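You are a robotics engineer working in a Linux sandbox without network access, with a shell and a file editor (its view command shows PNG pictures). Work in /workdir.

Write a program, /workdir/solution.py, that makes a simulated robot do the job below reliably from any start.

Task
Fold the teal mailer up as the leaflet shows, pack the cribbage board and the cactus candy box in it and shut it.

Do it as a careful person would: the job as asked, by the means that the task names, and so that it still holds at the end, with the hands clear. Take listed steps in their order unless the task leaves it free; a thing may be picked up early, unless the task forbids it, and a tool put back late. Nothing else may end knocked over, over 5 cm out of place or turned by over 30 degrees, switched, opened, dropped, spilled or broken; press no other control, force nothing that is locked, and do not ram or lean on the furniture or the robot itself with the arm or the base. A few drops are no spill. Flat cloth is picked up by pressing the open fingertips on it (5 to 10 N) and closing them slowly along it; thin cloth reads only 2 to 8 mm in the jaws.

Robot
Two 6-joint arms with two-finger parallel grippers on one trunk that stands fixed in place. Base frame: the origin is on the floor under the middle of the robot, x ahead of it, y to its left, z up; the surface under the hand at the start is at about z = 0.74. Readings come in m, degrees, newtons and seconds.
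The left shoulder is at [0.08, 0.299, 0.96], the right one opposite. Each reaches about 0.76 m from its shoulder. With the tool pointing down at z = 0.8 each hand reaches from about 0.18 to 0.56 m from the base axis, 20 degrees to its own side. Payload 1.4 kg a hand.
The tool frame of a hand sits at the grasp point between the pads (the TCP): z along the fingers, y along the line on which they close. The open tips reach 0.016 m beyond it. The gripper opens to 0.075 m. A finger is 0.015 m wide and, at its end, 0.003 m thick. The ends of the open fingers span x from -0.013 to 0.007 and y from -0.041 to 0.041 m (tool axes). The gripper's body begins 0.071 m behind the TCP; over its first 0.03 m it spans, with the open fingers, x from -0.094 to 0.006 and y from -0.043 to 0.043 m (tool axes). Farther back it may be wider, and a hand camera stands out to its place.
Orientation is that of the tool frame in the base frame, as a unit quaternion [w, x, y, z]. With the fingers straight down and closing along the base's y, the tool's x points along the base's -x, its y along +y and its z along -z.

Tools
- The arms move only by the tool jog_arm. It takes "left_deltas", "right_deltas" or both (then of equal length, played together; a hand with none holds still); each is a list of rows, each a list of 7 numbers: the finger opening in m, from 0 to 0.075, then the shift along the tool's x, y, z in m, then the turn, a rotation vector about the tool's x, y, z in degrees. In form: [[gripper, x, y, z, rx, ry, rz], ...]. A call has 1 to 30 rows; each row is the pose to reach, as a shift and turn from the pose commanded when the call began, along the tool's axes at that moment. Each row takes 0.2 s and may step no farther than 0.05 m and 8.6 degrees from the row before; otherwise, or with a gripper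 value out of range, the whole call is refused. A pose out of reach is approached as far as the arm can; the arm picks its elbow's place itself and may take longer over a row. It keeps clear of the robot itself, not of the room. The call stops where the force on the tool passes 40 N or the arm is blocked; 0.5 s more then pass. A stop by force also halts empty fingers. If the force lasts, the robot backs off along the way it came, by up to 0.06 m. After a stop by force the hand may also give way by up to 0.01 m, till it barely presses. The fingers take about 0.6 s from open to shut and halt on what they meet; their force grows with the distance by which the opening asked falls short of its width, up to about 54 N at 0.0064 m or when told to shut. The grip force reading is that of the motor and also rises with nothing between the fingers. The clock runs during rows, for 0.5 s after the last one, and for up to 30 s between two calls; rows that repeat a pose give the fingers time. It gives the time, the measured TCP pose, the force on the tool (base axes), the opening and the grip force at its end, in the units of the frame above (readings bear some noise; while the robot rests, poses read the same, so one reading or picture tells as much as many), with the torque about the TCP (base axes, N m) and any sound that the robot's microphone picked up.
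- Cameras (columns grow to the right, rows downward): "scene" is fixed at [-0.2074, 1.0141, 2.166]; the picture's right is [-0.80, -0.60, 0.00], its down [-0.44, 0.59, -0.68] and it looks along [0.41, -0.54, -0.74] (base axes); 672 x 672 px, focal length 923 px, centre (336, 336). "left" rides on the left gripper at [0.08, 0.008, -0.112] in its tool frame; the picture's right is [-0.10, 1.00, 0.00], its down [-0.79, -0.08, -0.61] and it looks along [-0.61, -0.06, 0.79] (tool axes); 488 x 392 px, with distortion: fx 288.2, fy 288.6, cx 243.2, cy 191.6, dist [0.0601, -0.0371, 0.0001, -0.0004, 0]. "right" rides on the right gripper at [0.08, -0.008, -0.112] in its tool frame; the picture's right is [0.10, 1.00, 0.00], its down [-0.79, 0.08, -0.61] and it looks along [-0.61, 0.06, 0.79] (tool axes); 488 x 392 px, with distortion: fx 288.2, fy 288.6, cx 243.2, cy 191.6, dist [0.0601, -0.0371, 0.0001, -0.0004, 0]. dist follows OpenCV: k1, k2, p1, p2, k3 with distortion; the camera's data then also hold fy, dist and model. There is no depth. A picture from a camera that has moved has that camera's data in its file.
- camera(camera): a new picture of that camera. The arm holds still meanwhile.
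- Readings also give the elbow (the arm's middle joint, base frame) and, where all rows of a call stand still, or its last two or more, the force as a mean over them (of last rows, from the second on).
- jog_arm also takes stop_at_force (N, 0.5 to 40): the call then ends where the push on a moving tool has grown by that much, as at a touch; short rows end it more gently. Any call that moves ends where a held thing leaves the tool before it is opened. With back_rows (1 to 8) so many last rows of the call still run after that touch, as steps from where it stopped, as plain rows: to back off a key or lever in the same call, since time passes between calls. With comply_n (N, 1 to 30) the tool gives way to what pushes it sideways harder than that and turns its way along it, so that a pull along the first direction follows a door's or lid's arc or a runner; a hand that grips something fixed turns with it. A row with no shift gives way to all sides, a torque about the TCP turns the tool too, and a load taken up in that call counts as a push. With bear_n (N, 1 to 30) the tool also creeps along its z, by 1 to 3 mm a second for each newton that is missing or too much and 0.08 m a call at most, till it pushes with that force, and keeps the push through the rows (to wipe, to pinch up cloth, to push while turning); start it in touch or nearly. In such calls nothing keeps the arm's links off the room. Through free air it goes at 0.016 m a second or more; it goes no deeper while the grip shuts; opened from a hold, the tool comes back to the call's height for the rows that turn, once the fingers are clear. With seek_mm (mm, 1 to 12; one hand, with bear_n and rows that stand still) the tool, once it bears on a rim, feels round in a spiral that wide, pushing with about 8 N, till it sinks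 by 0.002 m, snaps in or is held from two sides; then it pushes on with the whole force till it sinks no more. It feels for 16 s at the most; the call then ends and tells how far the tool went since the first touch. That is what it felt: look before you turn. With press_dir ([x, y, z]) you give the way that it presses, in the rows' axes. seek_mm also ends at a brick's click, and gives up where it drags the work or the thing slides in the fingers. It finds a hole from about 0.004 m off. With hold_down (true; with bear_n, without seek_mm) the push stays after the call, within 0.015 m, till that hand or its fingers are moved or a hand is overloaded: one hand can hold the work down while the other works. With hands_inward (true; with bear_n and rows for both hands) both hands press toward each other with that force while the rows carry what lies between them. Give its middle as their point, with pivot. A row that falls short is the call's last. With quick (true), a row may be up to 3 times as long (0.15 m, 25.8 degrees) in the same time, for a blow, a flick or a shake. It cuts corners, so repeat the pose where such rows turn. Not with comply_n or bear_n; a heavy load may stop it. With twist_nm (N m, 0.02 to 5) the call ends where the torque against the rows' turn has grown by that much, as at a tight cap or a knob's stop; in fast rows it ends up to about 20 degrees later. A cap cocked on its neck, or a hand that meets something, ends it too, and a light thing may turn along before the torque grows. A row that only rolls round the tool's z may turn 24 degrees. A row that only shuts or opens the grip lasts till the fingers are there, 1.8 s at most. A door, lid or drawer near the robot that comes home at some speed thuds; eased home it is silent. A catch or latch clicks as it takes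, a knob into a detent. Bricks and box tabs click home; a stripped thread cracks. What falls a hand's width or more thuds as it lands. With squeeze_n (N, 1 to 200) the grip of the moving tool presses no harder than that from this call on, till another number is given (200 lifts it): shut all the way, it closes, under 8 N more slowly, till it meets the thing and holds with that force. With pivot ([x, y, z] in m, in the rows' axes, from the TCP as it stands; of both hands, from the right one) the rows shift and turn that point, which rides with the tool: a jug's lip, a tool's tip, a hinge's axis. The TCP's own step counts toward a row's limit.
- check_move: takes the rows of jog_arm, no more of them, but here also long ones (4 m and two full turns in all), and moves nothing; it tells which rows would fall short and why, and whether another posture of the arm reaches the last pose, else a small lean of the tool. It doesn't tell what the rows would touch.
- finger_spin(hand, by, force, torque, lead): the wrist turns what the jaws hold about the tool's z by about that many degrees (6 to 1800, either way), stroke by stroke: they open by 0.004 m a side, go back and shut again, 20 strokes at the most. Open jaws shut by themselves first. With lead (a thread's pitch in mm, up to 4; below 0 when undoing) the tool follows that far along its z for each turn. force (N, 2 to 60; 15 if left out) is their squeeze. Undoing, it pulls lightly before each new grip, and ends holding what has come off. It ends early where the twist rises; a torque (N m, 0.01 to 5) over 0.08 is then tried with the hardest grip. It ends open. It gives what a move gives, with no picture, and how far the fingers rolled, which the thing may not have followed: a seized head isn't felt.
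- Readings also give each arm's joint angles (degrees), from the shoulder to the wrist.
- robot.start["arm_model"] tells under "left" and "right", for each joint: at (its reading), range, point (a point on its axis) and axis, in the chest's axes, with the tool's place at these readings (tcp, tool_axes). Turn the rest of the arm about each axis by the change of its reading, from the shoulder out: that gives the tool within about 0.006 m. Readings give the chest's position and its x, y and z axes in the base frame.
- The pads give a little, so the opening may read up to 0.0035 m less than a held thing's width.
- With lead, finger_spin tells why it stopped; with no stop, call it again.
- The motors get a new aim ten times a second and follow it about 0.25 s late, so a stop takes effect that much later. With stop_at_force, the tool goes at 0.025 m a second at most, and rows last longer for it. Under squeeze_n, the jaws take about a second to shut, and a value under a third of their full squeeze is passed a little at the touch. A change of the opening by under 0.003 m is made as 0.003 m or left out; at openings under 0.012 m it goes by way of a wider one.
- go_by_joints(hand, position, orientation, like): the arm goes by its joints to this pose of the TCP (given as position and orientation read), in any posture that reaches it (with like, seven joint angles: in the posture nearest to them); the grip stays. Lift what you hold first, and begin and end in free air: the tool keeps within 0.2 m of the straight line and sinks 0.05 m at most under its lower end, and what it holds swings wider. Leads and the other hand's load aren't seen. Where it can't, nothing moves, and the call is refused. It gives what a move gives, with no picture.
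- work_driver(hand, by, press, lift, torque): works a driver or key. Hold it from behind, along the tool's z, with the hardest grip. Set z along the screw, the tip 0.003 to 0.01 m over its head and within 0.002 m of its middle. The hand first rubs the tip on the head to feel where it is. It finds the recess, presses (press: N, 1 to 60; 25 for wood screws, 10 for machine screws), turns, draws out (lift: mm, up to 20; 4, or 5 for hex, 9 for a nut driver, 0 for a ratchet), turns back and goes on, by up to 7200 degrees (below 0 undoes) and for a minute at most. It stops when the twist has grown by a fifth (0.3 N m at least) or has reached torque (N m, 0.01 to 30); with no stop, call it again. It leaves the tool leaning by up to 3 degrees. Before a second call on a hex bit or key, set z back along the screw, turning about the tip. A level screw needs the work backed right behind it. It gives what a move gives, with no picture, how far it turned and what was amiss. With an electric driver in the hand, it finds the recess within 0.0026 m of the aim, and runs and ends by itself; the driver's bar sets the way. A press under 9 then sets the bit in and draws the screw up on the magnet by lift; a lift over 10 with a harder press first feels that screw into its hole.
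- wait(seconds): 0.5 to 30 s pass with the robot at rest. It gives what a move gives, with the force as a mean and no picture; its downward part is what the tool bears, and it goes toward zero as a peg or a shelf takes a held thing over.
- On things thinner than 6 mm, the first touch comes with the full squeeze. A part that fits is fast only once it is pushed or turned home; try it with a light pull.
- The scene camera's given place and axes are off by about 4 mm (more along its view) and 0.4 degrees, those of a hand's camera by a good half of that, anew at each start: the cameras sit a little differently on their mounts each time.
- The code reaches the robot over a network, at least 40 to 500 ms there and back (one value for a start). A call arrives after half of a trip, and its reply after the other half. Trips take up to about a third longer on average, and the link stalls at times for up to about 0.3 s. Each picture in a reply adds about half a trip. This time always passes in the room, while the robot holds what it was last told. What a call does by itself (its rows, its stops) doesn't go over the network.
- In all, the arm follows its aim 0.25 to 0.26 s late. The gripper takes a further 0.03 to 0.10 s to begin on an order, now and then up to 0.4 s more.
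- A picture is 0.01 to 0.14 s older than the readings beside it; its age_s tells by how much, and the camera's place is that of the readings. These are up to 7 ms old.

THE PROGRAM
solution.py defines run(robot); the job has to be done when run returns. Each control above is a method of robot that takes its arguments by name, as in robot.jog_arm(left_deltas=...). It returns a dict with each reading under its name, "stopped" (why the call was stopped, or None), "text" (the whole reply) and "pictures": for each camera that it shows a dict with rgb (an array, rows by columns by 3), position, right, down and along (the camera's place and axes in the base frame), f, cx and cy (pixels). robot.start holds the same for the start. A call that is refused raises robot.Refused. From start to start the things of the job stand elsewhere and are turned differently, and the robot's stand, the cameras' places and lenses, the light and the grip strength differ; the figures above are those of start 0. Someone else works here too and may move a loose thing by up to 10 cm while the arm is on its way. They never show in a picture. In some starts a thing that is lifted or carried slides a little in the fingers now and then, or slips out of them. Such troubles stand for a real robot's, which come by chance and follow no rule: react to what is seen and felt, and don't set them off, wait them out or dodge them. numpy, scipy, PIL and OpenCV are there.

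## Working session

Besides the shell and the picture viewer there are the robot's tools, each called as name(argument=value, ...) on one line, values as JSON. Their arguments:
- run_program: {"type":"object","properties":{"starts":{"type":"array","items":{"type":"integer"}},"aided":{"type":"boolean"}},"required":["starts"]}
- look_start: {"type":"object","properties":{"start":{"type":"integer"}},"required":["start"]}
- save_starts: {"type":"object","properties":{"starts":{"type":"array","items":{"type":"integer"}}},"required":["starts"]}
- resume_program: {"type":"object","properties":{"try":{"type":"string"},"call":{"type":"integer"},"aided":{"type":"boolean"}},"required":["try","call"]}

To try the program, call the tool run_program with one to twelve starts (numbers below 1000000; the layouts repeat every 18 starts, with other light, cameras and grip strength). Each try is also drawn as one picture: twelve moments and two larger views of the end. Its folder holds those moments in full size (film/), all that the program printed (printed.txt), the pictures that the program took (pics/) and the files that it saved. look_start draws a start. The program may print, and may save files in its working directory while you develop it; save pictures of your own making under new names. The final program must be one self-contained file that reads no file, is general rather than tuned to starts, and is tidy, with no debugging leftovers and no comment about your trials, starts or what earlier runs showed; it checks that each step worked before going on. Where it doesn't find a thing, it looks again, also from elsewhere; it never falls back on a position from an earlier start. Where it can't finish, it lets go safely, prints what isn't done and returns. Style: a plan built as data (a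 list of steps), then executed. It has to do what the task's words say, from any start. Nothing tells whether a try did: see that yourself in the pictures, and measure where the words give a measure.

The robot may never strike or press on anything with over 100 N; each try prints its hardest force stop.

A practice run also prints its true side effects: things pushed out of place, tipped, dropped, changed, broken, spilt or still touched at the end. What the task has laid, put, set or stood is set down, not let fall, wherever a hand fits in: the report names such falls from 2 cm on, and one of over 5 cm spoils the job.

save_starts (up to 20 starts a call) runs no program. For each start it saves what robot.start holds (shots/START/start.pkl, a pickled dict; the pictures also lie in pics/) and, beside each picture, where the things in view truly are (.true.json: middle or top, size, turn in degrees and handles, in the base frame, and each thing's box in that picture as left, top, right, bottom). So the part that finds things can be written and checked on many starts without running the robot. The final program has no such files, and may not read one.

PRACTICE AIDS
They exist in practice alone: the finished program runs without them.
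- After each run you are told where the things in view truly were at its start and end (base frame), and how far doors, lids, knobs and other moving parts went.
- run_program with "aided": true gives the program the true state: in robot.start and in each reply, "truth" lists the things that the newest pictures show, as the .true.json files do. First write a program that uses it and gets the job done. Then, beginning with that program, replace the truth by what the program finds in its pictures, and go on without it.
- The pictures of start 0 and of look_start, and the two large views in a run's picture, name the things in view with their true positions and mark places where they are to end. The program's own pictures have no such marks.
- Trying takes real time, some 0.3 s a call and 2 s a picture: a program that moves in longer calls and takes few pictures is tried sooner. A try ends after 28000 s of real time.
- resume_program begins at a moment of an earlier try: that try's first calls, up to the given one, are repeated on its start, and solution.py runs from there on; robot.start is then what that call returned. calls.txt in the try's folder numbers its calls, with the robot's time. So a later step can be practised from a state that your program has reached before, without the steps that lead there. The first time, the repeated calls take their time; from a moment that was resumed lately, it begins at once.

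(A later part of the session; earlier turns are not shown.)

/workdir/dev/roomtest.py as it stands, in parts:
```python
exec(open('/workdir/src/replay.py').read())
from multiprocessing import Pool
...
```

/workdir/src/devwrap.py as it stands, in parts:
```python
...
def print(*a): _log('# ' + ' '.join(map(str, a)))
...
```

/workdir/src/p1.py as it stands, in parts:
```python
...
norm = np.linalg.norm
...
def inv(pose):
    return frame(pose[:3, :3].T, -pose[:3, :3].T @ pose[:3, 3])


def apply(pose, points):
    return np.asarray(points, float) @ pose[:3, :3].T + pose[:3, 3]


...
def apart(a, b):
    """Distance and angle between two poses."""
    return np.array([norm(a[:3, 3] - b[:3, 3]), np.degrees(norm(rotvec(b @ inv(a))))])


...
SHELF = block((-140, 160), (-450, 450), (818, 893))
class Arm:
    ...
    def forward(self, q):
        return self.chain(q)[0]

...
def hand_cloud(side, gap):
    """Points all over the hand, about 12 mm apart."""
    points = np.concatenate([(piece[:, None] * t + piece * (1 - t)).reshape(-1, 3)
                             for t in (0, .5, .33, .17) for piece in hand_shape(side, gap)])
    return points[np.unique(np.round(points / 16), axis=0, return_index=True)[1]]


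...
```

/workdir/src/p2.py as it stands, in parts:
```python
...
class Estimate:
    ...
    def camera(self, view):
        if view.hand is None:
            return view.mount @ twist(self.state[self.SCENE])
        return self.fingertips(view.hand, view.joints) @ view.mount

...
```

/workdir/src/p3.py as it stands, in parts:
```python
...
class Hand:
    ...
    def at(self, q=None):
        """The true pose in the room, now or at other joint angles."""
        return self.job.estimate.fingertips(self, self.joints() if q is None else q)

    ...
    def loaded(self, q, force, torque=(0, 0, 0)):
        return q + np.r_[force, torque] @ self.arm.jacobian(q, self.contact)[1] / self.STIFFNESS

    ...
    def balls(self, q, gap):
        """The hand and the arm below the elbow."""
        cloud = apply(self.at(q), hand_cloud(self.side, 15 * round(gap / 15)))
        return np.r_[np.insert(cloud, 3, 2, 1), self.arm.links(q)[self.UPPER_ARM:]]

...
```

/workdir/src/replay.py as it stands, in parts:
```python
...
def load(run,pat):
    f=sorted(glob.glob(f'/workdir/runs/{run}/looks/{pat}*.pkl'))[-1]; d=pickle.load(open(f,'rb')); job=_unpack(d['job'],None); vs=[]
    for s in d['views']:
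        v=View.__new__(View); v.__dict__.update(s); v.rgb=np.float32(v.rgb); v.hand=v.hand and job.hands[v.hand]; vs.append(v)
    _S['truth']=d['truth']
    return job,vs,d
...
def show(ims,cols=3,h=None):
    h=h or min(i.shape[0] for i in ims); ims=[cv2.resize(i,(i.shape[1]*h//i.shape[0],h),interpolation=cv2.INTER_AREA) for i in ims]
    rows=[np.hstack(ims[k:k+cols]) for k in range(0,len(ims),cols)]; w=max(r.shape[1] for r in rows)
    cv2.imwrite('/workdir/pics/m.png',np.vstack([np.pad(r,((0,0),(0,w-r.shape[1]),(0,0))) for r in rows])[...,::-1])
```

```bash
cd /workdir && W=200 ./lg 127_start100 860 1000 | grep -v "clear_hands\|rest |"
```

```text
860 ITEM cribb 1v [331 41 95] err[1 2 -1]
== pack the candy box | call 860 t=999 real=805 cpu=130 chk=124 | box[328 47 -85] err[2 4 0] fr=90 ba=89 li=-6 lt=87(94) li=91(85) rt=87(91) ri=91(88) rw=35(32)
862 approach |r[449 -98 53] e[1 -1 -1] F[-1 -1 1] g74.6/0 
863 ITEM candy 1v [302 -408 180] err[2 1 1]
865 pick_up |r[448 -93 -8] e[1 -1 -1] F[-1 -1 2] g74.6/0 
867 pick_up |r[448 -93 -31] e[0 -1 0] F[0 1 0] g74.6/0 
869 pick_up |r[447 -93 -32] e[-1 -1 -1] F[1 1 2] g54.6/50 
871 pick_up |r[448 -91 3] e[0 2 -1] F[0 0 -3] top43 g54.6/50 
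873 pack |r[228 -30 5] e[-1 -3 -4] F[1 0 0] top96 g54.6/51 
875 pack |r[183 -29 71] e[-1 -2 -3] F[1 0 -2] top111 g54.6/51 
876 LOOK r BAD 24/61 r[0 0 0] box[328 47 -85] err[2 4 0] fr=90 ba=89 li=-6 lt=87(94) li=91(85) rt=87(91) ri=91(88) rw=35(32)
878 LOOK rls 209/284 l[1 3 0] r[2 -1 0] box[327 47 -85] err[1 4 0] fr=90 ba=89 li=-7 lt=87(94) li=91(85) rt=87(91) ri=91(88) rw=35(32)
880 pack |r[23 -6 62] e[0 -1 -2] F[3 -2 -2] top110 g54.6/50 
882 set_down |r[26 8 4] e[2 1 -2] F[-1 0 -1] top76 g54.6/51 
884 set_down |r[24 9 -8] e[0 1 0] F[0 0 1] top33 g54.6/50 
886 set_down |r[24 9 -8] e[1 2 0] F[1 -1 1] top24 g64.5/0 
888 set_down |r[23 -4 77] e[-1 2 -1] F[0 1 -1] g64.5/0 
889 LOOK r 40/50 r[1 2 0] box[324 47 -84] err[0 4 1] fr=90 ba=89 li=-7 lt=87(94) li=91(85) rt=87(91) ri=91(88) rw=35(32)
891 pack |r[174 -39 97] e[-1 0 -1] F[-1 0 -1] g64.5/0 
893 ITEM candy 1v [327 51 -84] err[1 5 1]
== fold the lid's left wing in | call 893 t=1036 real=826 cpu=134 chk=127 | box[324 47 -84] err[0 4 1] fr=90 ba=89 li=-7 lt=87(94) li=91(85) rt=87(91) ri=91(88) rw=35(32)
895 take_hold |r[78 -53 94] e[0 -1 0] F[0 0 1] g30.6/0 
896 LOOK r 91/118 r[0 1 0] box[324 48 -84] err[0 5 1] fr=90 ba=88 li=-7 lt=87(94) li=91(85) rt=87(91) ri=91(88) rw=35(32)
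898 take_hold |r[69 -53 82] e[1 -1 0] F[0 0 1] g30.6/0 
900 take_hold |r[40 -52 41] e[0 0 -1] F[0 -1 0] g30.6/0 
902 take_hold |r[40 -51 41] e[0 1 -1] F[0 0 0] g2.6/51 
  place [325 79 -114] usual (325, 79, -114) strain 0.00
904 carry |r[40 -51 -1] e[0 1 -1] F[2 -2 1] g2.6/51 
906 carry |r[-23 -65 -1] e[-1 -4 -1] F[2 -1 1] g2.6/51 M[318 77 -113 0] fr=91
907 LOOK r 55/69 r[-3 5 0] box[319 80 -113] err[1 3 0] fr=89 ba=88 li=-7 lt=87(94) li=91(85) rt=87(91) ri=91(88) rw=35(32)
  CHECK right hand would fall short: row 1, 2 (row 1: the arm would meet the robot's body; short by 0.006 m and 1.0 degrees; no clear posture reaches the last pose from here; it does with the tool tur
908 station |r[38 -50 41] e[0 0 0] F[2 0 1] g2.6/51 
TROUBLE the arm would meet the robot's body
#   the arm would meet the robot's body
914 let_go |r[37 -51 42] e[-1 -1 1] F[1 0 1] g29.6/0 
916 let_go |r[78 -51 99] e[0 -1 0] F[-2 0 0] g29.6/0 
923 LOOK lrs 251/345 l[2 0 1] r[-1 4 -1] box[317 81 -113] err[-1 3 0] fr=89 ba=88 li=-6 lt=87(94) li=91(85) rt=87(91) ri=91(88) rw=32
  inspect  252/346 |  252/346 |  252/346 |  252/346
== fold the lid's left wing in | call 923 t=1064 real=849 cpu=141 chk=129 | box[317 81 -113] err[-1 3 0] fr=89 ba=88 li=-6 lt=87(94) li=91(85) rt=87(91) ri=91(88) rw=32
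925 take_hold |r[77 -54 95] e[0 0 0] F[2 0 0] g29.6/0 
926 LOOK r 92/133 r[1 -1 0] box[317 81 -113] err[-1 3 0] fr=89 ba=89 li=-6 fl=-2 lt=87(94) li=91(85) rt=87(91) ri=91(88) rw=32
928 take_hold |r[68 -53 83] e[-1 -1 0] F[1 0 0] g29.6/0 
  CHECK right hand would fall short: row 2, 3, 4 (row 2: the arm would meet the robot's body; short by 0.011 m and 0.0 degrees; another posture of the arm reaches the last pose)
929 take_hold |r[68 -53 83] e[0 0 0] F[1 0 0] g29.6/0 
TROUBLE the arm would meet the robot's body
#   the arm would meet the robot's body
944 LOOK lrs 253/365 l[0 -1 0] r[0 2 -1] box[317 81 -113] err[-1 3 0] fr=89 ba=89 li=-5 lt=87(94) li=91(85) rt=87(91) ri=91(88) rw=31
  inspect  257/366 |  257/366 |  257/366 |  257/366
== fold the lid's left wing in | call 944 t=1089 real=864 cpu=148 chk=132 | box[317 81 -113] err[-1 3 0] fr=89 ba=89 li=-5 lt=87(94) li=91(85) rt=87(91) ri=91(88) rw=31
946 take_hold |r[77 -53 93] e[0 1 -2] F[0 1 1] g29.6/0 M[292 133 -138 0] ba=91 li=2 rw=45
947 LOOK r BAD 0/120 r[0 0 0] box[317 81 -113] err[25 -52 25] fr=89 ba=89(91) li=-5(2) lt=87(94) li=91(85) rt=87(91) ri=91(88) rw=31(45)
949 LOOK rls 417/481 l[3 -3 0] r[2 1 2] box[291 137 -138] err[-1 4 0] fr=89 ba=89 li=5(2) lt=87(94) li=91(85) lw=3 rt=87(91) ri=91(88) rw=31(45)
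TROUBLE the mailer is not where it was
#   the mailer is not where it was
964 LOOK lrs 253/311 l[3 0 0] r[-9 10 -2] box[290 139 -139] err[-1 5 0] fr=89 ba=89 lt=87(94) li=91(85) lw=4(1) rt=87(91) ri=91(88) rw=44
  inspect  253/311 |  253/311 |  253/311 |  253/311
== fold the lid's left wing in | call 964 t=1112 real=881 cpu=154 chk=134 | box[290 139 -139] err[-1 5 0] fr=89 ba=89 lt=87(94) li=91(85) lw=4(1) rt=87(91) ri=91(88) rw=44
  CHECK right hand would fall short: row 19, 20 (row 19: the arm would meet the robot's body; short by 0.017 m and 0.0 degrees; no clear posture reaches the last pose from here; it does with the tool 
965 take_hold |r[296 340 189] e[0 0 0] F[0 0 -1] g54.6/0 
TROUBLE the arm would meet the robot's body
#   the arm would meet the robot's body
976 LOOK lrs 256/312 l[1 1 0] r[2 -1 0] box[290 139 -139] err[-1 5 0] fr=89 ba=89 fl=-2(1) lt=87(94) li=91(85) lw=4(1) rt=87(91) ri=91(88) rw=44(42)
  inspect  256/312 |  256/312 |  256/312 |  256/312
== fold the lid's left wing in | call 976 t=1123 real=889 cpu=158 chk=136 | box[290 139 -139] err[-1 5 0] fr=89 ba=89 fl=-2(1) lt=87(94) li=91(85) lw=4(1) rt=87(91) ri=91(88) rw=44(42)
  CHECK right hand would fall short: row 16, 17 (row 16: the arm would meet the robot's body; short by 0.021 m and 2.0 degrees; no clear posture reaches the last pose from here; it does with the tool 
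977 take_hold |r[295 339 189] e[0 0 0] F[0 -1 1] g54.6/0 
TROUBLE the arm would meet the robot's body
#   the arm would meet the robot's body
988 LOOK lrs 259/312 l[0 0 0] r[0 0 0] box[290 139 -139] err[-1 5 0] fr=89 ba=89 fl=-3(1) lt=87(94) li=91(85) lw=4(1) rt=87(91) ri=91(88) rw=44
  inspect  259/312 |  259/312 |  259/312 |  259/312
== END | call 996 t=1142 real=900 cpu=162 chk=139 | box[290 139 -139] err[-1 5 0] fr=89 ba=89 fl=-3(1) lt=87(94) li=91(85) lw=4(1) rt=87(91) ri=91(88) rw=44
```

```bash
cd /workdir && cat src/h_probe.py | head -40; cat > /tmp/v5.py <<'E'
exec(open('/workdir/src/replay.py').read())
np.set_printoptions(precision=1,suppress=True,linewidth=200)
job,vs,d=load('127_start100','907_look')
h=job.right
def rep(q,gap=15):
    for nm,b in (('est',h.balls(q,gap)),):
        shelf = norm(np.maximum(np.maximum(SHELF.min(0) - b[:, :3], b[:, :3] - SHELF.max(0)), 0), axis=1)-b[:,3]
        k=shelf.argmin(); print(nm,'q',np.degrees(q),'shelf',shelf[k].round(),b[k],'hand-frame',apply(inv(h.at(q)),b[k,:3]),'links',shelf[-13:].round())
    c=apply(h.arm.forward(q),hand_cloud(1,15)); s=norm(np.maximum(np.maximum(SHELF.min(0) - c, c - SHELF.max(0)), 0), axis=1); print('  raw shelf',s.min().round(),c[s.argmin()], 'tip raw-est',h.arm.forward(q)[:3,3]-h.at(q)[:3,3], apart(h.arm.forward(q),h.at(q)))
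rep(h.target); rep(h.loaded(h.target,-5*Z)); print(h.sag,h.snag,job.room.__dict__)
print(h.arm.points)
E
python3 /tmp/v5.py; grep -h "CHECK right\|CHECK left" runs/1[012]?_start*/log.txt | sed -E 's/row [0-9, ]+//g; s/short by.*//' | sort | uniq -c
```

```text
def _probe(job, hand, poses, tag):
    steps = [TIP @ inv(hand.sent) @ p @ inv(TIP) for p in poses]
    rows = [np.r_[0, s[:3, 3] / 1000, np.degrees(rotvec(s))].tolist() for s in steps]
    try: r = job.robot.check_move(**{hand.name + '_deltas': rows})
    except Exception as e: return _log(f'{tag} refused {e}')
    if not _S.get('shown1'): _log(r['text'][:700]); _S['shown1'] = 1
    m = re.search(r'row (\d+): ([^;]*); short by ([\d.]+) m', r['text'])
    if not m: return _log(f'{tag} free ' + r['text'][:80])
    k = int(m.group(1)) - 1; q = hand.arm.solve(poses[k])[0]
    b = np.r_[np.insert(apply(poses[k], hand_cloud(hand.side, 0)), 3, 2, 1), hand.arm.links(q)[8:]]
    o = hand.other; ob = np.r_[np.insert(apply(o.sent, hand_cloud(o.side, 0)), 3, 2, 1), o.arm.links(o.arm.solve(o.sent, o.joints())[0])[8:]]
    sh = norm(np.maximum(np.maximum(SHELF.min(0) - b[:, :3], b[:, :3] - SHELF.max(0)), 0), axis=1) - b[:, 3]
    D = cdist(b[:, :3], ob[:, :3]) - b[:, 3:] - ob[:, 3]; i, j = np.unravel_index(D.argmin(), D.shape)
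    _log(f"{tag} row {k} {m.group(2)[-16:]} short {m.group(3)} tip{_f(poses[k][:3, 3])} shelf {sh.min():.0f} at{_f(b[sh.argmin()])} room {job.room.clearance(b):.0f} other {D.min():.0f} {_f(apply(inv(poses[k]), b[i, :3]))}{_f(apply(inv(o.sent), ob[j, :3]))}")
def _hook(job):
    h = job.right
    job.send(*((e, [(e.sent, 0)] * 4, False) for e in job.hands.values()))
    h.gap = job.left.gap = 0
    job.left.travel(put((330, 520, 950), aim(180)), 0, ROOM)
    for y in (-300, -100, 0, 100, 160):
        for az, lx, z in ((190, 0, 740), (190, -10, 720), (0, 0, 740), (90, 0, 740), (180, 0, 830), (90, -40, 780)):
            if lx == -40 and y not in (-100, 0): continue
            ly = -20 * (y > 50)
            _probe(job, h, [put((x, y, z), aim(az, lx, ly)) for x in range(380, 200, -6)], f'y{y} az{az} lx{lx} z{z}')
    for laz, ll in ((180, 0), (90, 0), (270, 30)):
        job.left.travel(put((400, 60, 880), aim(laz, 0, ll)), 0, ROOM)
        for az, l, z in ((180, 0, 880), (270, 0, 880), (90, 0, 880), (270, -30, 860), (180, 0, 800)):
            _probe(job, h, [put((400, y, z), aim(az, 0, l)) for y in np.r_[-300, -230:60:10]], f'L{laz}/{ll} R{az}/{l}/{z}')
DEV['hook'] = _hook
est q [ 62.3  22.  128.1  -9.4  85.6   2.6] shelf 25.0 [187.2 -86.5 849.6   2. ] hand-frame [  98.    7. -152.] links [306. 279. 252. 225. 198. 171. 145. 119.  95.  97.  90.  92. 107.]
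  raw shelf 2.0 [161.9 -72.3 853.1] tip raw-est [-20.2  16.6  15.7] [30.5  7.3]
est q [ 62.3  23.4 129.2  -5.6  86.    2.4] shelf 17.0 [ 178.7 -104.5  846.9    2. ] hand-frame [  98.    7. -152.] links [302. 274. 247. 219. 191. 163. 136. 110.  85.  87.  79.  75.  89.]
  raw shelf 0.0 [152.9 -90.6 848.7] tip raw-est [-20.4  17.7  13.4] [30.1  7.3]
[-0. -0. -0. -0. -0. -0.] [ 0. -0.  0.  0.  0. -0.] {'front': 150, 'left': np.int64(570), 'right': -580, 'stand': array([ 465., -120.]), 'berth': 0}
[[  60.  -300.1  919.1]
 [  77.  -289.5  960. ]
 [ 142.7 -248.4 1212.4]
 [ 356.1 -115.1 1194.9]
 [ 390.5  -93.7 1121.4]
 [ 357.3 -114.1 1085.6]]
      4     CHECK left hand would fall short: (: joint 6 at its end (1 is at the shoulder); 
      1     CHECK left hand would fall short: (: the arm would meet the robot's body; 
     16     CHECK right hand would fall short: (: the arm would meet the robot's body; 
```

```bash
cd /workdir && W=210 ./lg 127_start100 470 660 | grep -v "clear_hands\|rest |"
```

```text
== roll the right side wall over | call 470 t=552 real=386 cpu=60 chk=52 | box[379 -28 -83] err[1 4 0] fr=88 ba=70 fl=3(-0) lbe=-3 rfe=88 rbe=90(86) rw=8
  place [350 20 -90] usual (350, 20, -90) strain 0.00
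472 carry |l[-34 -50 -4] e[-5 1 -3] F[0 0 1] g2.2/50 
474 carry |l[-88 -70 -3] e[-3 0 -3] F[1 0 0] g2.2/51 M[345 11 -91 1] 
475 LOOK l 61/101 l[-2 1 -1] box[348 17 -91] err[3 6 0] fr=88 ba=71 fl=3(-0) lbe=-3 rfe=88 rbe=83 rw=7
477 let_go |l[-33 -51 -4] e[-2 0 -3] F[1 0 -1] g2.2/51 
479 let_go |l[-33 -51 -4] e[-2 0 -2] F[1 1 0] g30.2/0 fr=82
481 let_go |l[-69 -50 57] e[0 0 0] F[1 0 0] g30.2/0 
482 LOOK l 114/143 l[-1 0 1] box[348 16 -91] err[2 5 0] fr=83 ba=71 rfe=91(88) rbe=89(86) rw=6
486 take_hold |l[-142 74 94] e[-1 1 1] F[0 -2 0] g30.2/0 
487 LOOK l 130/131 l[-4 3 -1] box[348 14 -91] err[2 3 0] fr=83 ba=71 rbe=87 rw=6
489 take_hold |l[-133 70 81] e[1 0 1] F[0 2 -1] g30.2/0 
491 take_hold |l[-109 61 36] e[0 1 -1] F[0 1 0] g30.2/0 
493 take_hold |l[-108 58 35] e[1 -1 -2] F[-1 0 2] g2.2/51 ba=76
  place [375 51 -91] usual (375, 50, -90) strain 0.00
495 carry |l[-39 49 -3] e[1 -2 -3] F[0 1 2] g2.2/51 
497 carry |l[-76 72 -2] e[0 -6 -2] F[0 1 1] g2.2/51 M[369 41 -86 0] ba=88
498 LOOK l 58/61 l[0 10 1] box[374 47 -86] err[5 6 0] fr=82 ba=88 lbe=-0(-4) rbe=87 rw=6
500 station |l[-41 49 -3] e[-2 -6 -4] F[1 1 4] g2.2/51 lbe=-5
502 raise_flat_side |r[247 -7 62] e[-1 1 0] F[-1 -2 1] 
503 LOOK r 198/219 r[1 6 0] box[371 46 -87] err[2 4 -1] fr=82 ba=88 lbe=-0(-5) rbe=87 rw=6
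505 raise_flat_side |l[-40 54 10] e[0 -2 3] F[0 -2 2] g2.2/51 |r[235 -9 22] e[-1 -1 -1] F[0 0 0] M[376 42 -85 8] lo=3 lt=4
507 raise_flat_side |r[196 -9 5] e[1 -1 -1] F[0 1 -1] 
509 raise_flat_side |l[-42 53 -2] e[-2 -3 -4] F[0 0 3] g2.2/51 M[376 43 -85 1] ro=9 rt=5 ri=5
511 raise_flat_side |r[80 -3 105] e[2 -2 -2] F[0 1 0] M[371 47 -88 1] lbe=-2 
512 LOOK r 115/143 r[7 1 0] box[371 53 -88] err[0 6 0] fr=82 ba=88 lbe=-1 rbe=87(90) rt=8 ri=2(4) rw=6
514 raise_flat_side |r[68 -4 107] e[-2 -1 2] F[2 0 3] g49.8/0 M[361 53 -94 1] lbe=4 lt=1 rt=14 ri=12
516 raise_flat_side |r[49 3 76] e[3 6 3] F[1 0 2] g49.9/1 M[365 51 -92 0] ro=87 rt=72 rw=10
517 LOOK r 110/136 r[2 14 1] box[362 56 -91] err[-3 5 1] fr=82 ba=87 rbe=87(90) ro=87 rt=75(73) ri=9(12) rw=6(10)
519 roll_side |r[50 11 59] e[10 18 7] F[4 1 5] g50.2/4 rt=85 ri=25 rw=26
521 roll_side |r[50 6 37] e[11 11 4] F[4 -1 4] g50.2/3 M[369 50 -89 0] lbe=-1 ri=48 rw=49
523 roll_side |r[47 0 20] e[8 3 1] F[3 -1 2] g50.1/1 M[372 49 -87 0] rt=88 ri=54 rw=69
525 roll_side |r[79 -1 22] e[5 2 2] F[0 0 2] g35.5/12 rfe=93 ri=64 rw=74
526 LOOK r 38/61 r[-4 -17 -1] box[373 52 -88] err[1 2 0] fr=80(83) ba=86 li=0(-3) rfe=90(93) rbe=87(90) rt=85(88) ri=68(64) rw=6(74)
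528 roll_side |r[81 -11 22] e[-1 -8 2] F[-3 -3 3] g34.1/49 M[375 47 -85 0] li=-3 lbe=-5 rw=77
530 rock_side |r[82 -9 22] e[-2 -6 2] F[-4 -3 4] g34.2/50 
532 rock_side |r[83 -9 22] e[-2 -6 2] F[-4 -4 3] g34.2/50 
534 rock_side |r[85 -1 19] e[1 2 7] F[-1 -4 5] g34.7/51 M[380 43 -83 0] rw=74
536 rock_side |r[85 -1 20] e[1 2 0] F[-3 -3 2] g34.7/51 
538 rock_side |r[85 -1 21] e[1 2 1] F[-3 -3 2] g34.7/51 
540 rock_side |r[86 -1 19] e[1 2 7] F[-1 -4 6] g34.9/52 rt=91
542 rock_side |r[85 -1 21] e[1 2 1] F[-3 -2 3] g34.9/51 
544 rock_side |r[85 -1 21] e[1 2 1] F[-2 -2 2] g34.7/51 
546 rock_side |r[86 0 19] e[1 3 7] F[-2 -5 7] g34.7/51 
548 rock_side |r[86 0 21] e[2 3 0] F[-2 -3 3] g34.7/51 
550 rock_side |r[86 0 21] e[2 3 1] F[-2 -2 3] g34.7/51 
552 rock_side |r[85 0 19] e[1 3 7] F[-1 -5 7] g35.0/51 
554 rock_side |r[85 0 19] e[1 3 7] F[-2 -5 7] g34.9/51 
556 rock_side |r[98 -56 83] e[13 -32 -38] F[-5 0 -10] g34.7/51 M[353 29 -99 9] ba=83 lbe=8 rw=62
559 LOOK rls BAD 88/387 l[0 0 0] r[0 0 0] box[373 52 -88] err[20 23 11] fr=80(84) ba=86(83) li=0(-3) lbe=-1(8) rbe=87 ro=52(89) rt=50(90) ri=62(66) rw=6(62)
559 LOOK rls BAD 155/409 l[0 0 0] r[0 0 0] box[380 69 -97] err[27 40 2] fr=80(84) ba=86(83) li=0(-3) lbe=-1(8) rbe=87 ro=52(89) rt=50(90) ri=62(66) rw=6(62)
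559 LOOK rls BAD 155/417 l[0 0 0] r[0 0 0] box[381 69 -97] err[28 40 2] fr=80(84) ba=86(83) li=0(-3) lbe=-1(8) rbe=87 ro=52(89) rt=50(90) ri=62(66) rw=6(62)
  inspect ro90>90 rt75>75 ri105>105 68/407 | ro52>52 rt50>50 ri62>62 80/381 | ro20>20 rt3>3 ri3>3 79/537
TROUBLE the mailer does not look as it should
#   the mailer does not look as it should
569 let_go |l[-38 49 -2] e[1 -1 1] F[0 -1 0] g30.2/0 ba=80 lbe=1 rt=54 ri=37
571 let_go |l[-72 51 59] e[0 -1 0] F[0 1 -2] g30.2/0 ro=51
578 LOOK lrs 280/377 l[12 -16 0] r[10 55 0] box[360 56 -94] err[1 4 1] fr=80 ba=80 li=-4 lbe=4(1) lw=-3(1) rbe=87 ro=52 rt=50(54) ri=62(37) rw=6(42)
  inspect  278/376 |  278/376 |  278/376 |  278/376
== roll the right side wall over | call 578 t=679 real=515 cpu=92 chk=77 | box[360 56 -94] err[1 4 1] fr=80 ba=80 li=-4 lbe=4(1) lw=-3(1) rbe=87 ro=52 rt=50(54) ri=62(37) rw=6(42)
580 take_hold |l[-143 59 96] e[-1 1 2] F[1 -2 0] g30.2/0 
581 LOOK l 134/143 l[0 0 0] box[361 55 -94] err[2 3 1] fr=80 ba=80 li=-5 lbe=3 rbe=87 ro=52 rt=50(54) ri=62(37) rw=6(42)
583 take_hold |l[-135 56 81] e[-1 -1 -1] F[0 0 0] g30.2/0 
585 take_hold |l[-109 55 38] e[0 1 -1] F[-1 0 0] g30.2/0 
587 take_hold |l[-108 54 38] e[1 0 0] F[0 -1 1] g2.1/51 ba=84 li=-8 ro=48 rw=29
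  place [375 51 -91] usual (375, 50, -90) strain 0.00
589 carry |l[-39 51 -1] e[1 0 -1] F[-1 1 4] g2.1/51 
591 carry |l[-38 54 0] e[1 -9 0] F[-1 0 4] g2.1/51 ba=87 rw=20
592 LOOK l 50/60 l[-1 9 -1] box[362 53 -93] err[4 3 1] fr=80 ba=86 li=-5(-8) lbe=3 rbe=87 ro=52(46) rt=50(54) ri=62(37) rw=6(20)
594 station |l[-42 54 -3] e[0 -10 -2] F[0 -1 6] g2.1/51 
596 raise_bent_side |r[140 -43 103] e[-1 0 2] F[1 0 1] g65.4/0 
597 LOOK r 174/196 r[3 5 -1] box[359 54 -94] err[1 4 0] fr=80 ba=85 li=-5(-8) lbe=3 rfe=93(88) rbe=79(86) ro=46 rt=49(55) ri=43(37) rw=23(20)
599 raise_bent_side |r[70 -8 54] e[6 1 -4] F[3 -1 -1] g65.6/1 M[362 48 -92 0] ro=86 rt=56 rw=32
600 LOOK r 124/153 r[-3 -7 1] box[362 52 -91] err[0 4 1] fr=80 ba=86 li=-6 rbe=79(89) ro=86 rt=67(56) ri=28(39) rw=34
602 roll_side |r[46 -12 46] e[5 -5 -7] F[2 -2 0] g48.8/1 rt=77 ri=49 rw=38
604 roll_side |r[46 -5 29] e[7 0 -4] F[2 -1 2] g48.6/0 M[368 45 -87 0] lbe=-3 rt=83 ri=54 rw=42
606 roll_side |r[46 -5 16] e[7 -2 -4] F[1 -1 1] g48.8/1 ri=58
608 roll_side |r[80 -7 15] e[6 -4 -5] F[0 0 0] g33.1/2 rt=86 ri=71
609 LOOK r BAD 28/60 r[0 0 0] box[362 52 -91] err[-4 5 -2] fr=80 ba=86 li=-6 rbe=79(89) rt=85 ri=68(71) rw=34(42)
611 LOOK rls 201/285 l[1 -3 0] r[0 -2 0] box[367 51 -89] err[1 4 0] fr=84 ba=87 li=-6(-8) lfe=-2 rbe=74(89) rt=85 ri=68(71) rw=34(42)
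  ! {'stopped': 'stopped in row 7 (right hand): the held thing left the tool; the commanded pose is now the measured one', 'stopped in row 7 (right hand)': 'the held thing left the tool; the commanded pose is n
615 roll_side |r[86 -10 16] e[5 -7 -4] F[1 -1 0] g16.3/4 rt=72 ri=100
  ! {'stopped': 'stopped in row 2 (right hand): the held thing left the tool; the commanded pose is now the measured one', 'stopped in row 2 (right hand)': 'the held thing left the tool; the commanded pose is n
619 rock_side |r[89 -7 16] e[5 -4 -4] F[1 -1 0] g12.2/4 rt=70 ri=108
  ! {'stopped': 'stopped in row 2 (right hand): the held thing left the tool; the commanded pose is now the measured one', 'stopped in row 2 (right hand)': 'the held thing left the tool; the commanded pose is n
623 rock_side |r[89 -8 16] e[5 -5 -4] F[2 -2 -1] g9.4/6 M[371 46 -87 0] ri=110
625 rock_side |r[88 -7 14] e[4 -4 2] F[2 -3 3] g9.4/7 rt=75 ri=105
627 rock_side |r[82 -2 13] e[-3 1 1] F[2 -2 1] g26.6/0 rw=36
629 rock_side |r[77 -19 121] e[-7 5 -1] F[1 0 -1] g26.6/0 ri=102
632 LOOK rls 323/389 l[1 -1 0] r[-1 -4 -1] box[371 52 -88] err[1 4 1] fr=82 ba=87 li=-6 lbe=-2 rbe=80(89) rt=76 ri=105(102) rw=38
  inspect ro90>90 rt75>76 ri105>105 324/389 | ro52>52 rt50>49 ri62>60 252/355 | ro20>20 rt3>3 ri3>3 263/486
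== press the right tab home | call 634 t=744 real=576 cpu=103 chk=89 | box[371 52 -88] err[2 4 1] fr=82 ba=87 li=-6 lbe=-2 rbe=80(89) rt=76 ri=105(102) rw=38
636 press_tab |r[78 1 103] e[-2 1 -2] F[0 0 1] 
639 LOOK rls 329/392 l[0 0 0] r[-1 -1 1] box[370 51 -89] err[1 3 0] fr=83 ba=87 li=-5(-8) lbe=-2 rbe=82(89) rt=75 ri=105(102) rw=37
  inspect ro90>89 rt75>75 ri105>105 328/392 | ro52>73 rt50>49 ri62>62 283/352 | ro20>20 rt3>3 ri3>3 230/469
641 press_tab |r[78 1 78] e[-2 1 -2] F[0 0 0] 
643 press_tab |r[79 1 68] e[-1 1 0] F[-1 -1 1] 
  ! {'heard': 'click'}
645 press_tab |r[78 -3 62] e[-2 -3 -6] F[-2 1 14] fr=88 rt=91 ri=88
647 press_tab |r[78 1 109] e[-2 1 -1] F[0 0 -1] M[368 48 -89 0] 
648 LOOK r 94/107 r[0 1 0] box[370 51 -89] err[2 3 0] fr=88 ba=87 li=-5 lbe=-2 rt=88(92) ri=91(88) rw=37
650 press_tab |r[78 1 82] e[-2 1 2] F[0 0 0] 
652 press_tab |r[79 0 68] e[-1 0 0] F[0 0 1] 
654 press_tab |r[80 -4 61] e[0 -4 -7] F[-2 0 17] 
656 press_tab |r[78 0 108] e[-2 0 -2] F[1 0 -1] lbe=0
657 LOOK r 95/115 r[1 4 0] box[368 52 -90] err[2 4 1] fr=87 ba=87 li=-5 lbe=-2 rt=88(92) ri=91(88) rw=37
== fold the left back ear in | call 659 t=775 real=605 cpu=108 chk=94 | box[368 52 -90] err[2 4 1] fr=87 ba=87 li=-5 lbe=-2 rt=88(92) ri=91(88) rw=37
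  place [350 20 -90] usual (350, 20, -90) strain 0.00
```

```bash
cd /workdir && ls runs/126_start104/pics | grep png | tr '\n' ' ' | cut -c1-2500; echo; grep -n "wait" runs/126_start104/calls.txt; sed -n '15,62p' runs/126_start104/calls.txt | tr '\n' ';'; grep -h "^== make the back wall" runs/1[12]?_start*/log.txt | sed -E 's/.*ba=([0-9()]+).*/\1/' | tr '\n' ' '
```

```text
000_left.png 000_right.png 000_scene.png 001_scene.png 002_left.png 003_right.png 010_left.png 011_right.png 012_scene.png 018_left.png 019_right.png 020_scene.png 024_left.png 057_left.png 073_left.png 074_right.png 075_scene.png 079_left.png 082_left.png 095_left.png 096_right.png 097_scene.png 103_left.png 125_left.png 128_right.png 149_right.png 160_left.png 161_right.png 173_left.png 174_right.png 175_scene.png 180_left.png 181_right.png 193_left.png 194_right.png 195_scene.png 200_left.png 203_left.png 207_left.png 231_left.png 232_right.png 236_left.png 260_left.png 261_right.png 284_left.png 285_right.png 307_left.png 308_right.png 309_scene.png 312_left.png 315_left.png 337_left.png 338_right.png 360_left.png 361_right.png 384_left.png 385_right.png 388_left.png 400_left.png 411_left.png 412_right.png 417_right.png 429_right.png 430_left.png 451_right.png 452_left.png 453_scene.png 460_left.png 480_left.png 481_right.png 482_scene.png 492_left.png 493_right.png 494_scene.png 504_left.png 505_right.png 506_scene.png 510_left.png 511_right.png 512_scene.png 525_left.png 526_right.png 527_scene.png 536_left.png 537_right.png 538_scene.png 547_left.png 548_right.png 549_scene.png 552_left.png 553_right.png 554_scene.png 567_left.png 568_right.png 569_scene.png 578_left.png 579_right.png 580_scene.png 589_left.png 590_right.png 591_scene.png 594_left.png 595_right.png 596_scene.png 609_left.png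 610_right.png 611_scene.png 620_left.png 621_right.png 622_scene.png 627_right.png 628_left.png 629_scene.png 652_left.png 653_right.png 654_scene.png 659_right.png 660_left.png 661_scene.png 684_left.png 685_right.png 686_scene.png 691_right.png 692_left.png 693_scene.png 716_left.png 717_right.png 718_scene.png 723_right.png 724_left.png 725_scene.png 748_left.png 749_right.png 750_scene.png 

367:367 353.2 s wait
407:407 400.8 s wait
15 19.6 s camera;16 19.8 s camera;17 19.9 s camera;18 28.2 s check_move;19 32.6 s jog_arm;20 32.7 s camera;21 32.9 s check_move;22 34.3 s jog_arm;23 34.4 s check_move;24 35.8 s jog_arm;25 35.9 s check_move;26 37.9 s jog_arm;27 38.0 s check_move;28 39.4 s jog_arm;29 40.1 s check_move;30 41.1 s jog_arm;31 41.2 s check_move;32 42.2 s jog_arm;33 42.3 s check_move;34 43.5 s jog_arm;35 43.6 s check_move;36 45.0 s jog_arm;37 45.1 s check_move;38 46.5 s jog_arm;39 46.6 s check_move;40 47.6 s jog_arm;41 47.7 s check_move;42 49.0 s jog_arm;43 49.1 s check_move;44 50.1 s jog_arm;45 50.2 s check_move;46 51.4 s jog_arm;47 53.7 s check_move;48 55.1 s jog_arm;49 55.2 s camera;50 55.4 s check_move;51 56.4 s jog_arm;52 56.5 s check_move;53 57.7 s jog_arm;54 57.8 s check_move;55 59.7 s jog_arm;56 59.8 s check_move;57 60.8 s jog_arm;58 61.0 s check_move;59 65.5 s jog_arm;60 65.6 s check_move;61 67.2 s jog_arm;62 67.3 s camera;47 48 49 48 48 48 48 49 49 49 49 47 49 47 48 49 50 49 49 50 48 49 48 49 49 47 48 48 46 48 48 50 47 49 48 49 49 47 50 49 48 50 48 49 47 48 48 48 48 48 
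```

```bash
cd /workdir && cat > /tmp/mos.py <<'E'
import sys,cv2,numpy as np
run=sys.argv[1]; ims=[]
for n in sys.argv[3:]:
    im=cv2.imread(f'/workdir/runs/{run}/pics/{n}.png'); im=cv2.resize(im,(im.shape[1]*300//im.shape[0],300),interpolation=cv2.INTER_AREA)
    im=np.uint8(255*(im/255.)**.8); cv2.putText(im,n,(3,14),0,.5,(0,255,255),1); ims.append(im)
c=int(sys.argv[2]); rows=[np.hstack(ims[k:k+c]) for k in range(0,len(ims),c)]; w=max(r.shape[1] for r in rows)
cv2.imwrite('/workdir/pics/m.png',np.vstack([np.pad(r,((0,0),(0,w-r.shape[1]),(0,0))) for r in rows]))
E
python3 /tmp/mos.py 126_start104 4 024_left 057_left 073_left 079_left 429_right 430_left 451_right 452_left 453_scene 460_left 480_left 481_right; sed -n '395,450p' runs/126_start104/calls.txt | tr '\n' ';' | sed 's/check_move/c/g'; cat runs/126_start104/printed.txt | head -12
```

```text
395 381.9 s c;396 383.9 s jog_arm;397 384.0 s c;398 385.6 s jog_arm;399 385.7 s c;400 386.9 s jog_arm;401 387.0 s c;402 388.0 s jog_arm;403 388.1 s c;404 390.5 s jog_arm;405 390.6 s c;406 396.2 s jog_arm;407 400.8 s wait;408 400.9 s c;409 403.3 s jog_arm;410 403.4 s c;411 406.6 s jog_arm;412 406.7 s camera;413 406.8 s camera;414 407.0 s camera;415 409.8 s c;416 413.6 s jog_arm;417 414.1 s c;418 420.9 s jog_arm;419 421.0 s c;420 421.8 s jog_arm;421 421.9 s camera;422 422.2 s c;423 423.2 s jog_arm;424 423.3 s c;425 424.7 s jog_arm;426 424.8 s c;427 426.4 s jog_arm;428 426.5 s c;429 427.5 s jog_arm;430 427.6 s c;431 428.6 s jog_arm;432 428.6 s c;433 430.0 s jog_arm;434 430.1 s c;435 431.5 s jog_arm;436 431.8 s c;437 437.0 s jog_arm;438 437.1 s c;439 438.1 s jog_arm;440 438.2 s camera;441 438.4 s camera;442 438.5 s camera;443 461.3 s c;444 462.3 s jog_arm;445 462.4 s c;446 463.4 s jog_arm;447 463.5 s c;448 464.5 s jog_arm;449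 464.6 s c;450 465.6 s jog_arm;find the mailer and the items
put the cribbage board aside
  the left hand cannot reach
  the left hand cannot reach
  the left hand cannot reach
  the left hand cannot reach
put the cribbage board aside
  the left hand cannot reach
put the cribbage board aside
put the cribbage board aside
put the candy box aside
slide the blank into place
```

View /workdir/pics/m.png

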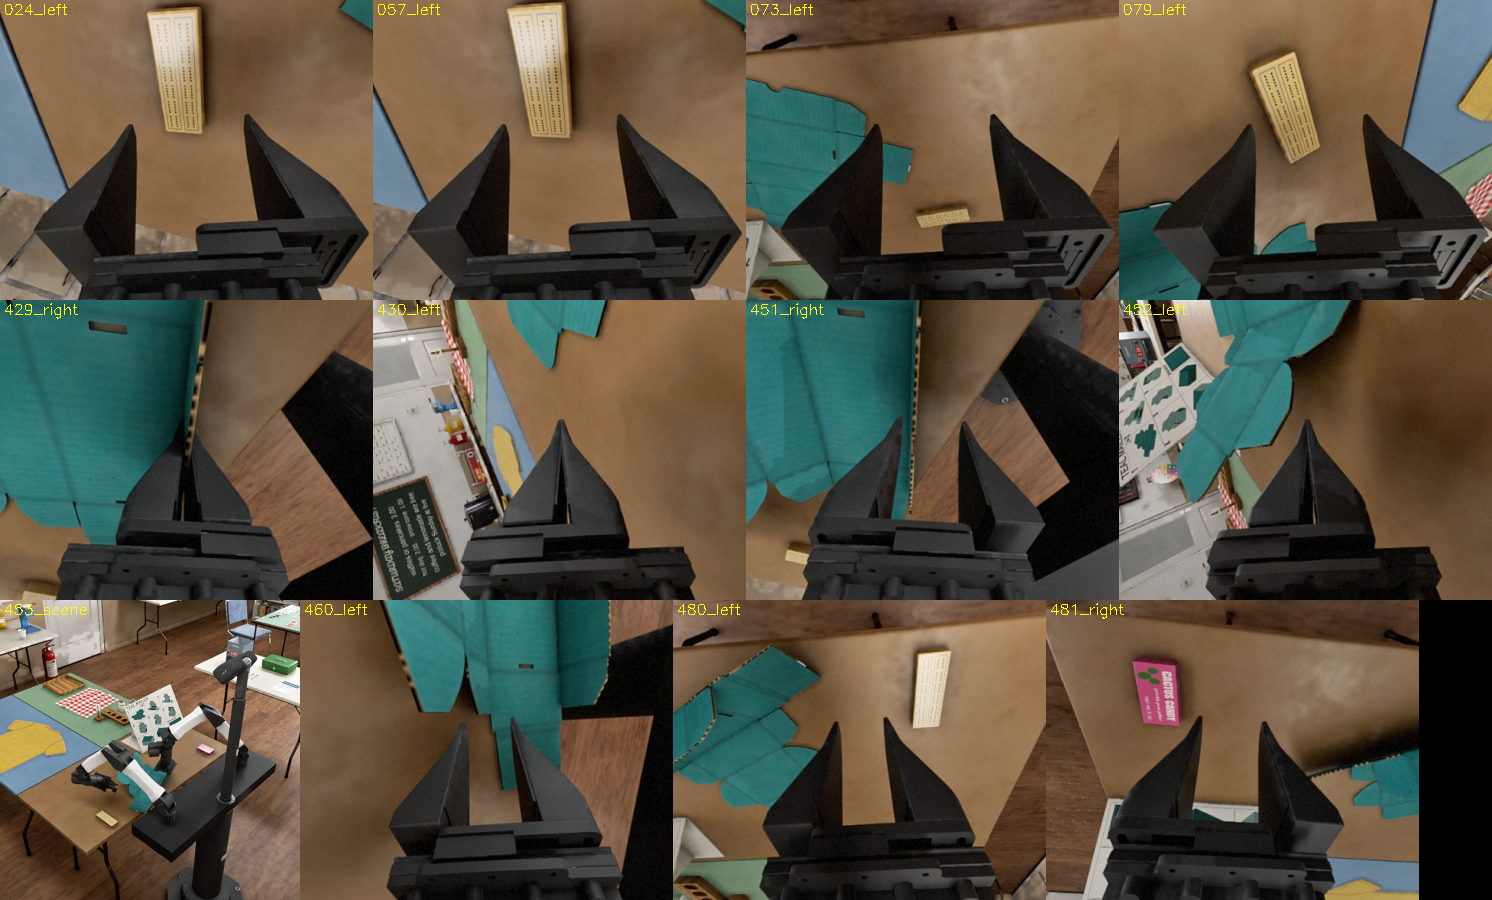

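```bash
cd /workdir && sed -n '450,475p' runs/126_start104/calls.txt | tr '\n' ';' | sed 's/check_move/c/g'; W=200 ./lg 127_start104 296 335; cat > solution.py <<'E'
def run(robot):
    seen = {}
    for c in ('scene', 'left', 'right'):
        r = robot.camera(camera=c)
        for t in r.get('truth', []): seen[t['name']] = t
    print([(n[12:], t.get('now')) for n, t in seen.items() if t.get('now') and abs(t['now']) > 1], seen.get('teal mailer'), r['left_position'], r['left_orientation'], r['left_joint angles'])
E
```

```text
450 465.6 s jog_arm;451 465.7 s camera;452 465.9 s camera;453 466.0 s camera;454 488.5 s c;455 489.5 s jog_arm;456 489.6 s c;457 490.6 s jog_arm;458 490.7 s c;459 491.7 s jog_arm;460 491.8 s c;461 492.8 s jog_arm;462 492.9 s camera;463 493.1 s camera;464 493.2 s camera;465 516.1 s c;466 519.3 s jog_arm;467 519.3 s camera;468 520.6 s camera;469 520.8 s camera;470 525.1 s c;471 526.1 s jog_arm;472 526.2 s c;473 527.6 s jog_arm;474 527.7 s c;475 529.5 s jog_arm;296 LOOK r 54/55 r[-1 2 1] box[373 59 -68] err[-1 -13 -1] fr=90 rfe=-2
297 LOOK l 71/71 l[3 1 1] box[373 59 -68] err[-1 -13 -1] fr=90 rfe=-2
299 raise_back_wall |r[34 -50 15] e[4 0 3] F[-2 0 5] g2.1/54 |l[-108 229 34] e[0 2 2] F[0 0 0] M[376 65 -67 9] ro=3
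301 raise_back_wall |l[-45 227 7] e[1 0 0] F[-1 -1 1] 
303 raise_back_wall |r[32 -50 1] e[2 -1 -1] F[0 0 1] g2.1/55 M[377 66 -68 3] fr=93
305 raise_back_wall |r[32 -40 8] e[2 -7 -6] F[0 1 0] g30.1/0 fr=82
307 raise_back_wall |r[30 -37 4] e[0 -4 1] F[0 0 4] g30.0/0 
309 raise_back_wall |r[30 -41 -2] e[0 -8 -5] F[-1 1 22] g30.2/1 M[377 66 -68 0] ba=6 li=3
311 raise_back_wall |l[-58 52 53] e[-1 3 -4] F[0 4 0] ba=94 li=1
314 raise_back_wall |l[-149 136 80] e[1 1 0] F[1 -2 0] ba=48
316 raise_back_wall |r[32 -51 84] e[1 1 1] F[0 1 0] g40.2/0 
319 LOOK rls 358/423 l[0 2 -3] r[-1 0 -1] box[375 54 -68] err[-2 -11 0] fr=81 ba=48 rfe=-2
  inspect ba52>48 374/435 | ba0>47 185/417 | ba25>48 374/435
321 rest |r[323 -221 191] e[0 -1 0] F[-1 1 -1] g40.2/0 
== make the back wall stay up | call 321 t=328 real=224 cpu=40 chk=25 | box[375 54 -68] err[-2 -11 0] fr=81 ba=48 rfe=-2
325 take_hold |l[-141 100 81] e[1 -1 0] F[0 -1 -1] g30.0/0 
326 LOOK l 139/149 l[-3 0 -2] box[375 54 -68] err[-2 -11 0] fr=82 ba=48 rfe=-2
328 take_hold |l[-134 95 69] e[0 1 -1] F[0 1 1] g30.0/0 
330 take_hold |l[-108 70 33] e[1 -1 0] F[0 0 0] g30.0/0 
332 take_hold |l[-108 67 32] e[1 -4 -1] F[0 1 2] g2.1/55 M[381 61 -64 0] ba=57 lbe=-3 ro=0
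  place [380 20 -90] usual (380, 20, -90) strain 0.00
334 carry |l[-39 47 -1] e[1 -3 -1] F[0 -1 2] g2.1/55 
```

resume_program(try="126_start104", call=439, aided=true)

```text
start 104: the program crashed; ended at 439 s after 3 calls; force stops 1, the hardest at 40 N; side effects: none; picture: runs/128_start104/film.png
truly, at the start (base frame, m): teal mailer middle [0.421, 0.043, 0.741], turned -109.0 degrees; cribbage board middle [0.648, 0.306, 0.748], turned -80.0 degrees; teal mailer inside top [0.425, 0.042, 0.743], turned -109.0 degrees; cactus candy box middle [0.542, -0.252, 0.749], turned -55.0 degrees; teal mailer right inner wall middle [0.358, -0.135, 0.741], turned to -0.0 degrees (shut 90.0, open 0.0); teal mailer right wall top middle [0.37, -0.103, 0.741], turned to -0.0 degrees (shut 90.0, open 0.0); teal mailer left front ear middle [0.38, 0.172, 0.741], turned to -0.0 degrees (shut 90.0, open 0.0); teal mailer left inner wall middle [0.484, 0.221, 0.741], turned to -0.0 degrees (shut 90.0, open 0.0)
truly, at the end (base frame, m): teal mailer middle [0.386, 0.054, 0.778], turned -63.0 degrees; cribbage board middle [0.353, 0.419, 0.748], turned -180.0 degrees; cactus candy box middle [0.366, -0.397, 0.749], turned 1.0 degrees; teal mailer left inner wall middle [0.302, 0.222, 0.778], turned to -0.0 degrees (shut 90.0, open 0.0); teal mailer left wall top middle [0.317, 0.192, 0.778], turned to -0.0 degrees (shut 90.0, open 0.0); teal mailer left front ear middle [0.32, 0.141, 0.838], turned to -1.2 degrees (shut 90.0, open 0.0); teal mailer left outer wall middle [0.332, 0.161, 0.778], turned to 0.6 degrees (shut 90.0, open 0.0); teal mailer left back ear middle [0.398, 0.18, 0.742], turned to 0.1 degrees (shut 90.0, open 0.0);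 teal mailer right front ear middle [0.416, -0.052, 0.838], turned to -1.2 degrees (shut 90.0, open 0.0); teal mailer left lid wing middle [0.475, 0.21, 0.742], turned to 1.3 degrees (shut 90.0, open 0.0); teal mailer right inner wall middle [0.472, -0.114, 0.779], turned to 1.1 degrees (shut 90.0, open 0.0); teal mailer front wall middle [0.369, 0.045, 0.838], turned to 82.5 degrees (shut 90.0, open 0.0); teal mailer right wall top middle [0.456, -0.085, 0.778], turned to 1.2 degrees (shut 90.0, open 0.0); teal mailer right outer wall middle [0.44, -0.054, 0.778], turned to 0.6 degrees (shut 90.0, open 0.0); teal mailer back wall middle [0.447, 0.084, 0.742], turned to 43.2 degrees (shut 90.0, open 0.0); teal mailer lid middle [0.52, 0.121, 0.742], turned to 0.6 degrees (shut 90.0, open 0.0)
truly, parts that move: teal mailer right inner wall turns from 90 (shut) to 0 (open) degrees: -0 at the start, -0.1 to 1.1 on the way, 1.1 at the end; teal mailer right wall top turns from 90 (shut) to 0 (open) degrees: -0 at the start, -0.1 to 4.9 on the way, 1.2 at the end; teal mailer left front ear turns from 90 (shut) to 0 (open) degrees: -0 at the start, -6.3 to -0 on the way, -1.2 at the end; teal mailer left inner wall turns from 90 (shut) to 0 (open) degrees: -0 at the start, -0 to 0.1 on the way, -0 at the end; teal mailer left wall top turns from 90 (shut) to 0 (open) degrees: -0 at the start, -0.1 to -0 on the way, -0 at the end; teal mailer left outer wall turns from 90 (shut) to 0 (open) degrees: -0 at the start, -0 to 0.9 on the way, 0.6 at the end; teal mailer front wall turns from 90 (shut) to 0 (open) degrees: 0 at the start, 0 to 139.2 on the way, 82.5 at the end; teal mailer left back ear turns from 90 (shut) to 0 (open) degrees: 0 at the start, -0.2 to 0.3 on the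 way, 0.1 at the end
Traceback (most recent call last):
  File "solution.py", line 6, in run
    print([(n[12:], t.get('now')) for n, t in seen.items() if t.get('now') and abs(t['now']) > 1], seen.get('teal mailer'), r['left_position'], r['left_orientation'], r['left_joint angles'])
                                                                                                                            ~^^^^^^^^^^^^^^^^^
KeyError: 'left_position'
```

```bash
cd /workdir && cat > solution.py <<'E'
def run(robot):
    seen = {}
    s = robot.start
    for c in ('scene', 'left', 'right'):
        r = robot.camera(camera=c)
        for t in r.get('truth', []): seen[t['name']] = t
    print([(n[12:], t.get('now')) for n, t in seen.items() if t.get('now') and abs(t['now']) > 1], seen.get('teal mailer'), {k: v for k, v in s.items() if k.startswith('left')})
E
python3 /tmp/mos.py 126_start104 3 460_left 451_right 452_left; python3 - <<'E'
import cv2,numpy as np,glob
a=cv2.imread('/workdir/runs/126_start104/pics/460_left.png')
import pickle
d=pickle.load(open(glob.glob('/workdir/runs/127_start104/looks/326_look.pkl')[0],'rb')) if 0 else None
print(sorted(glob.glob('/workdir/runs/127_start104/pics/3[3-7]*left.png')))
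E
```

```text
['/workdir/runs/127_start104/pics/331_left.png', '/workdir/runs/127_start104/pics/354_left.png', '/workdir/runs/127_start104/pics/362_left.png', '/workdir/runs/127_start104/pics/374_left.png']
```

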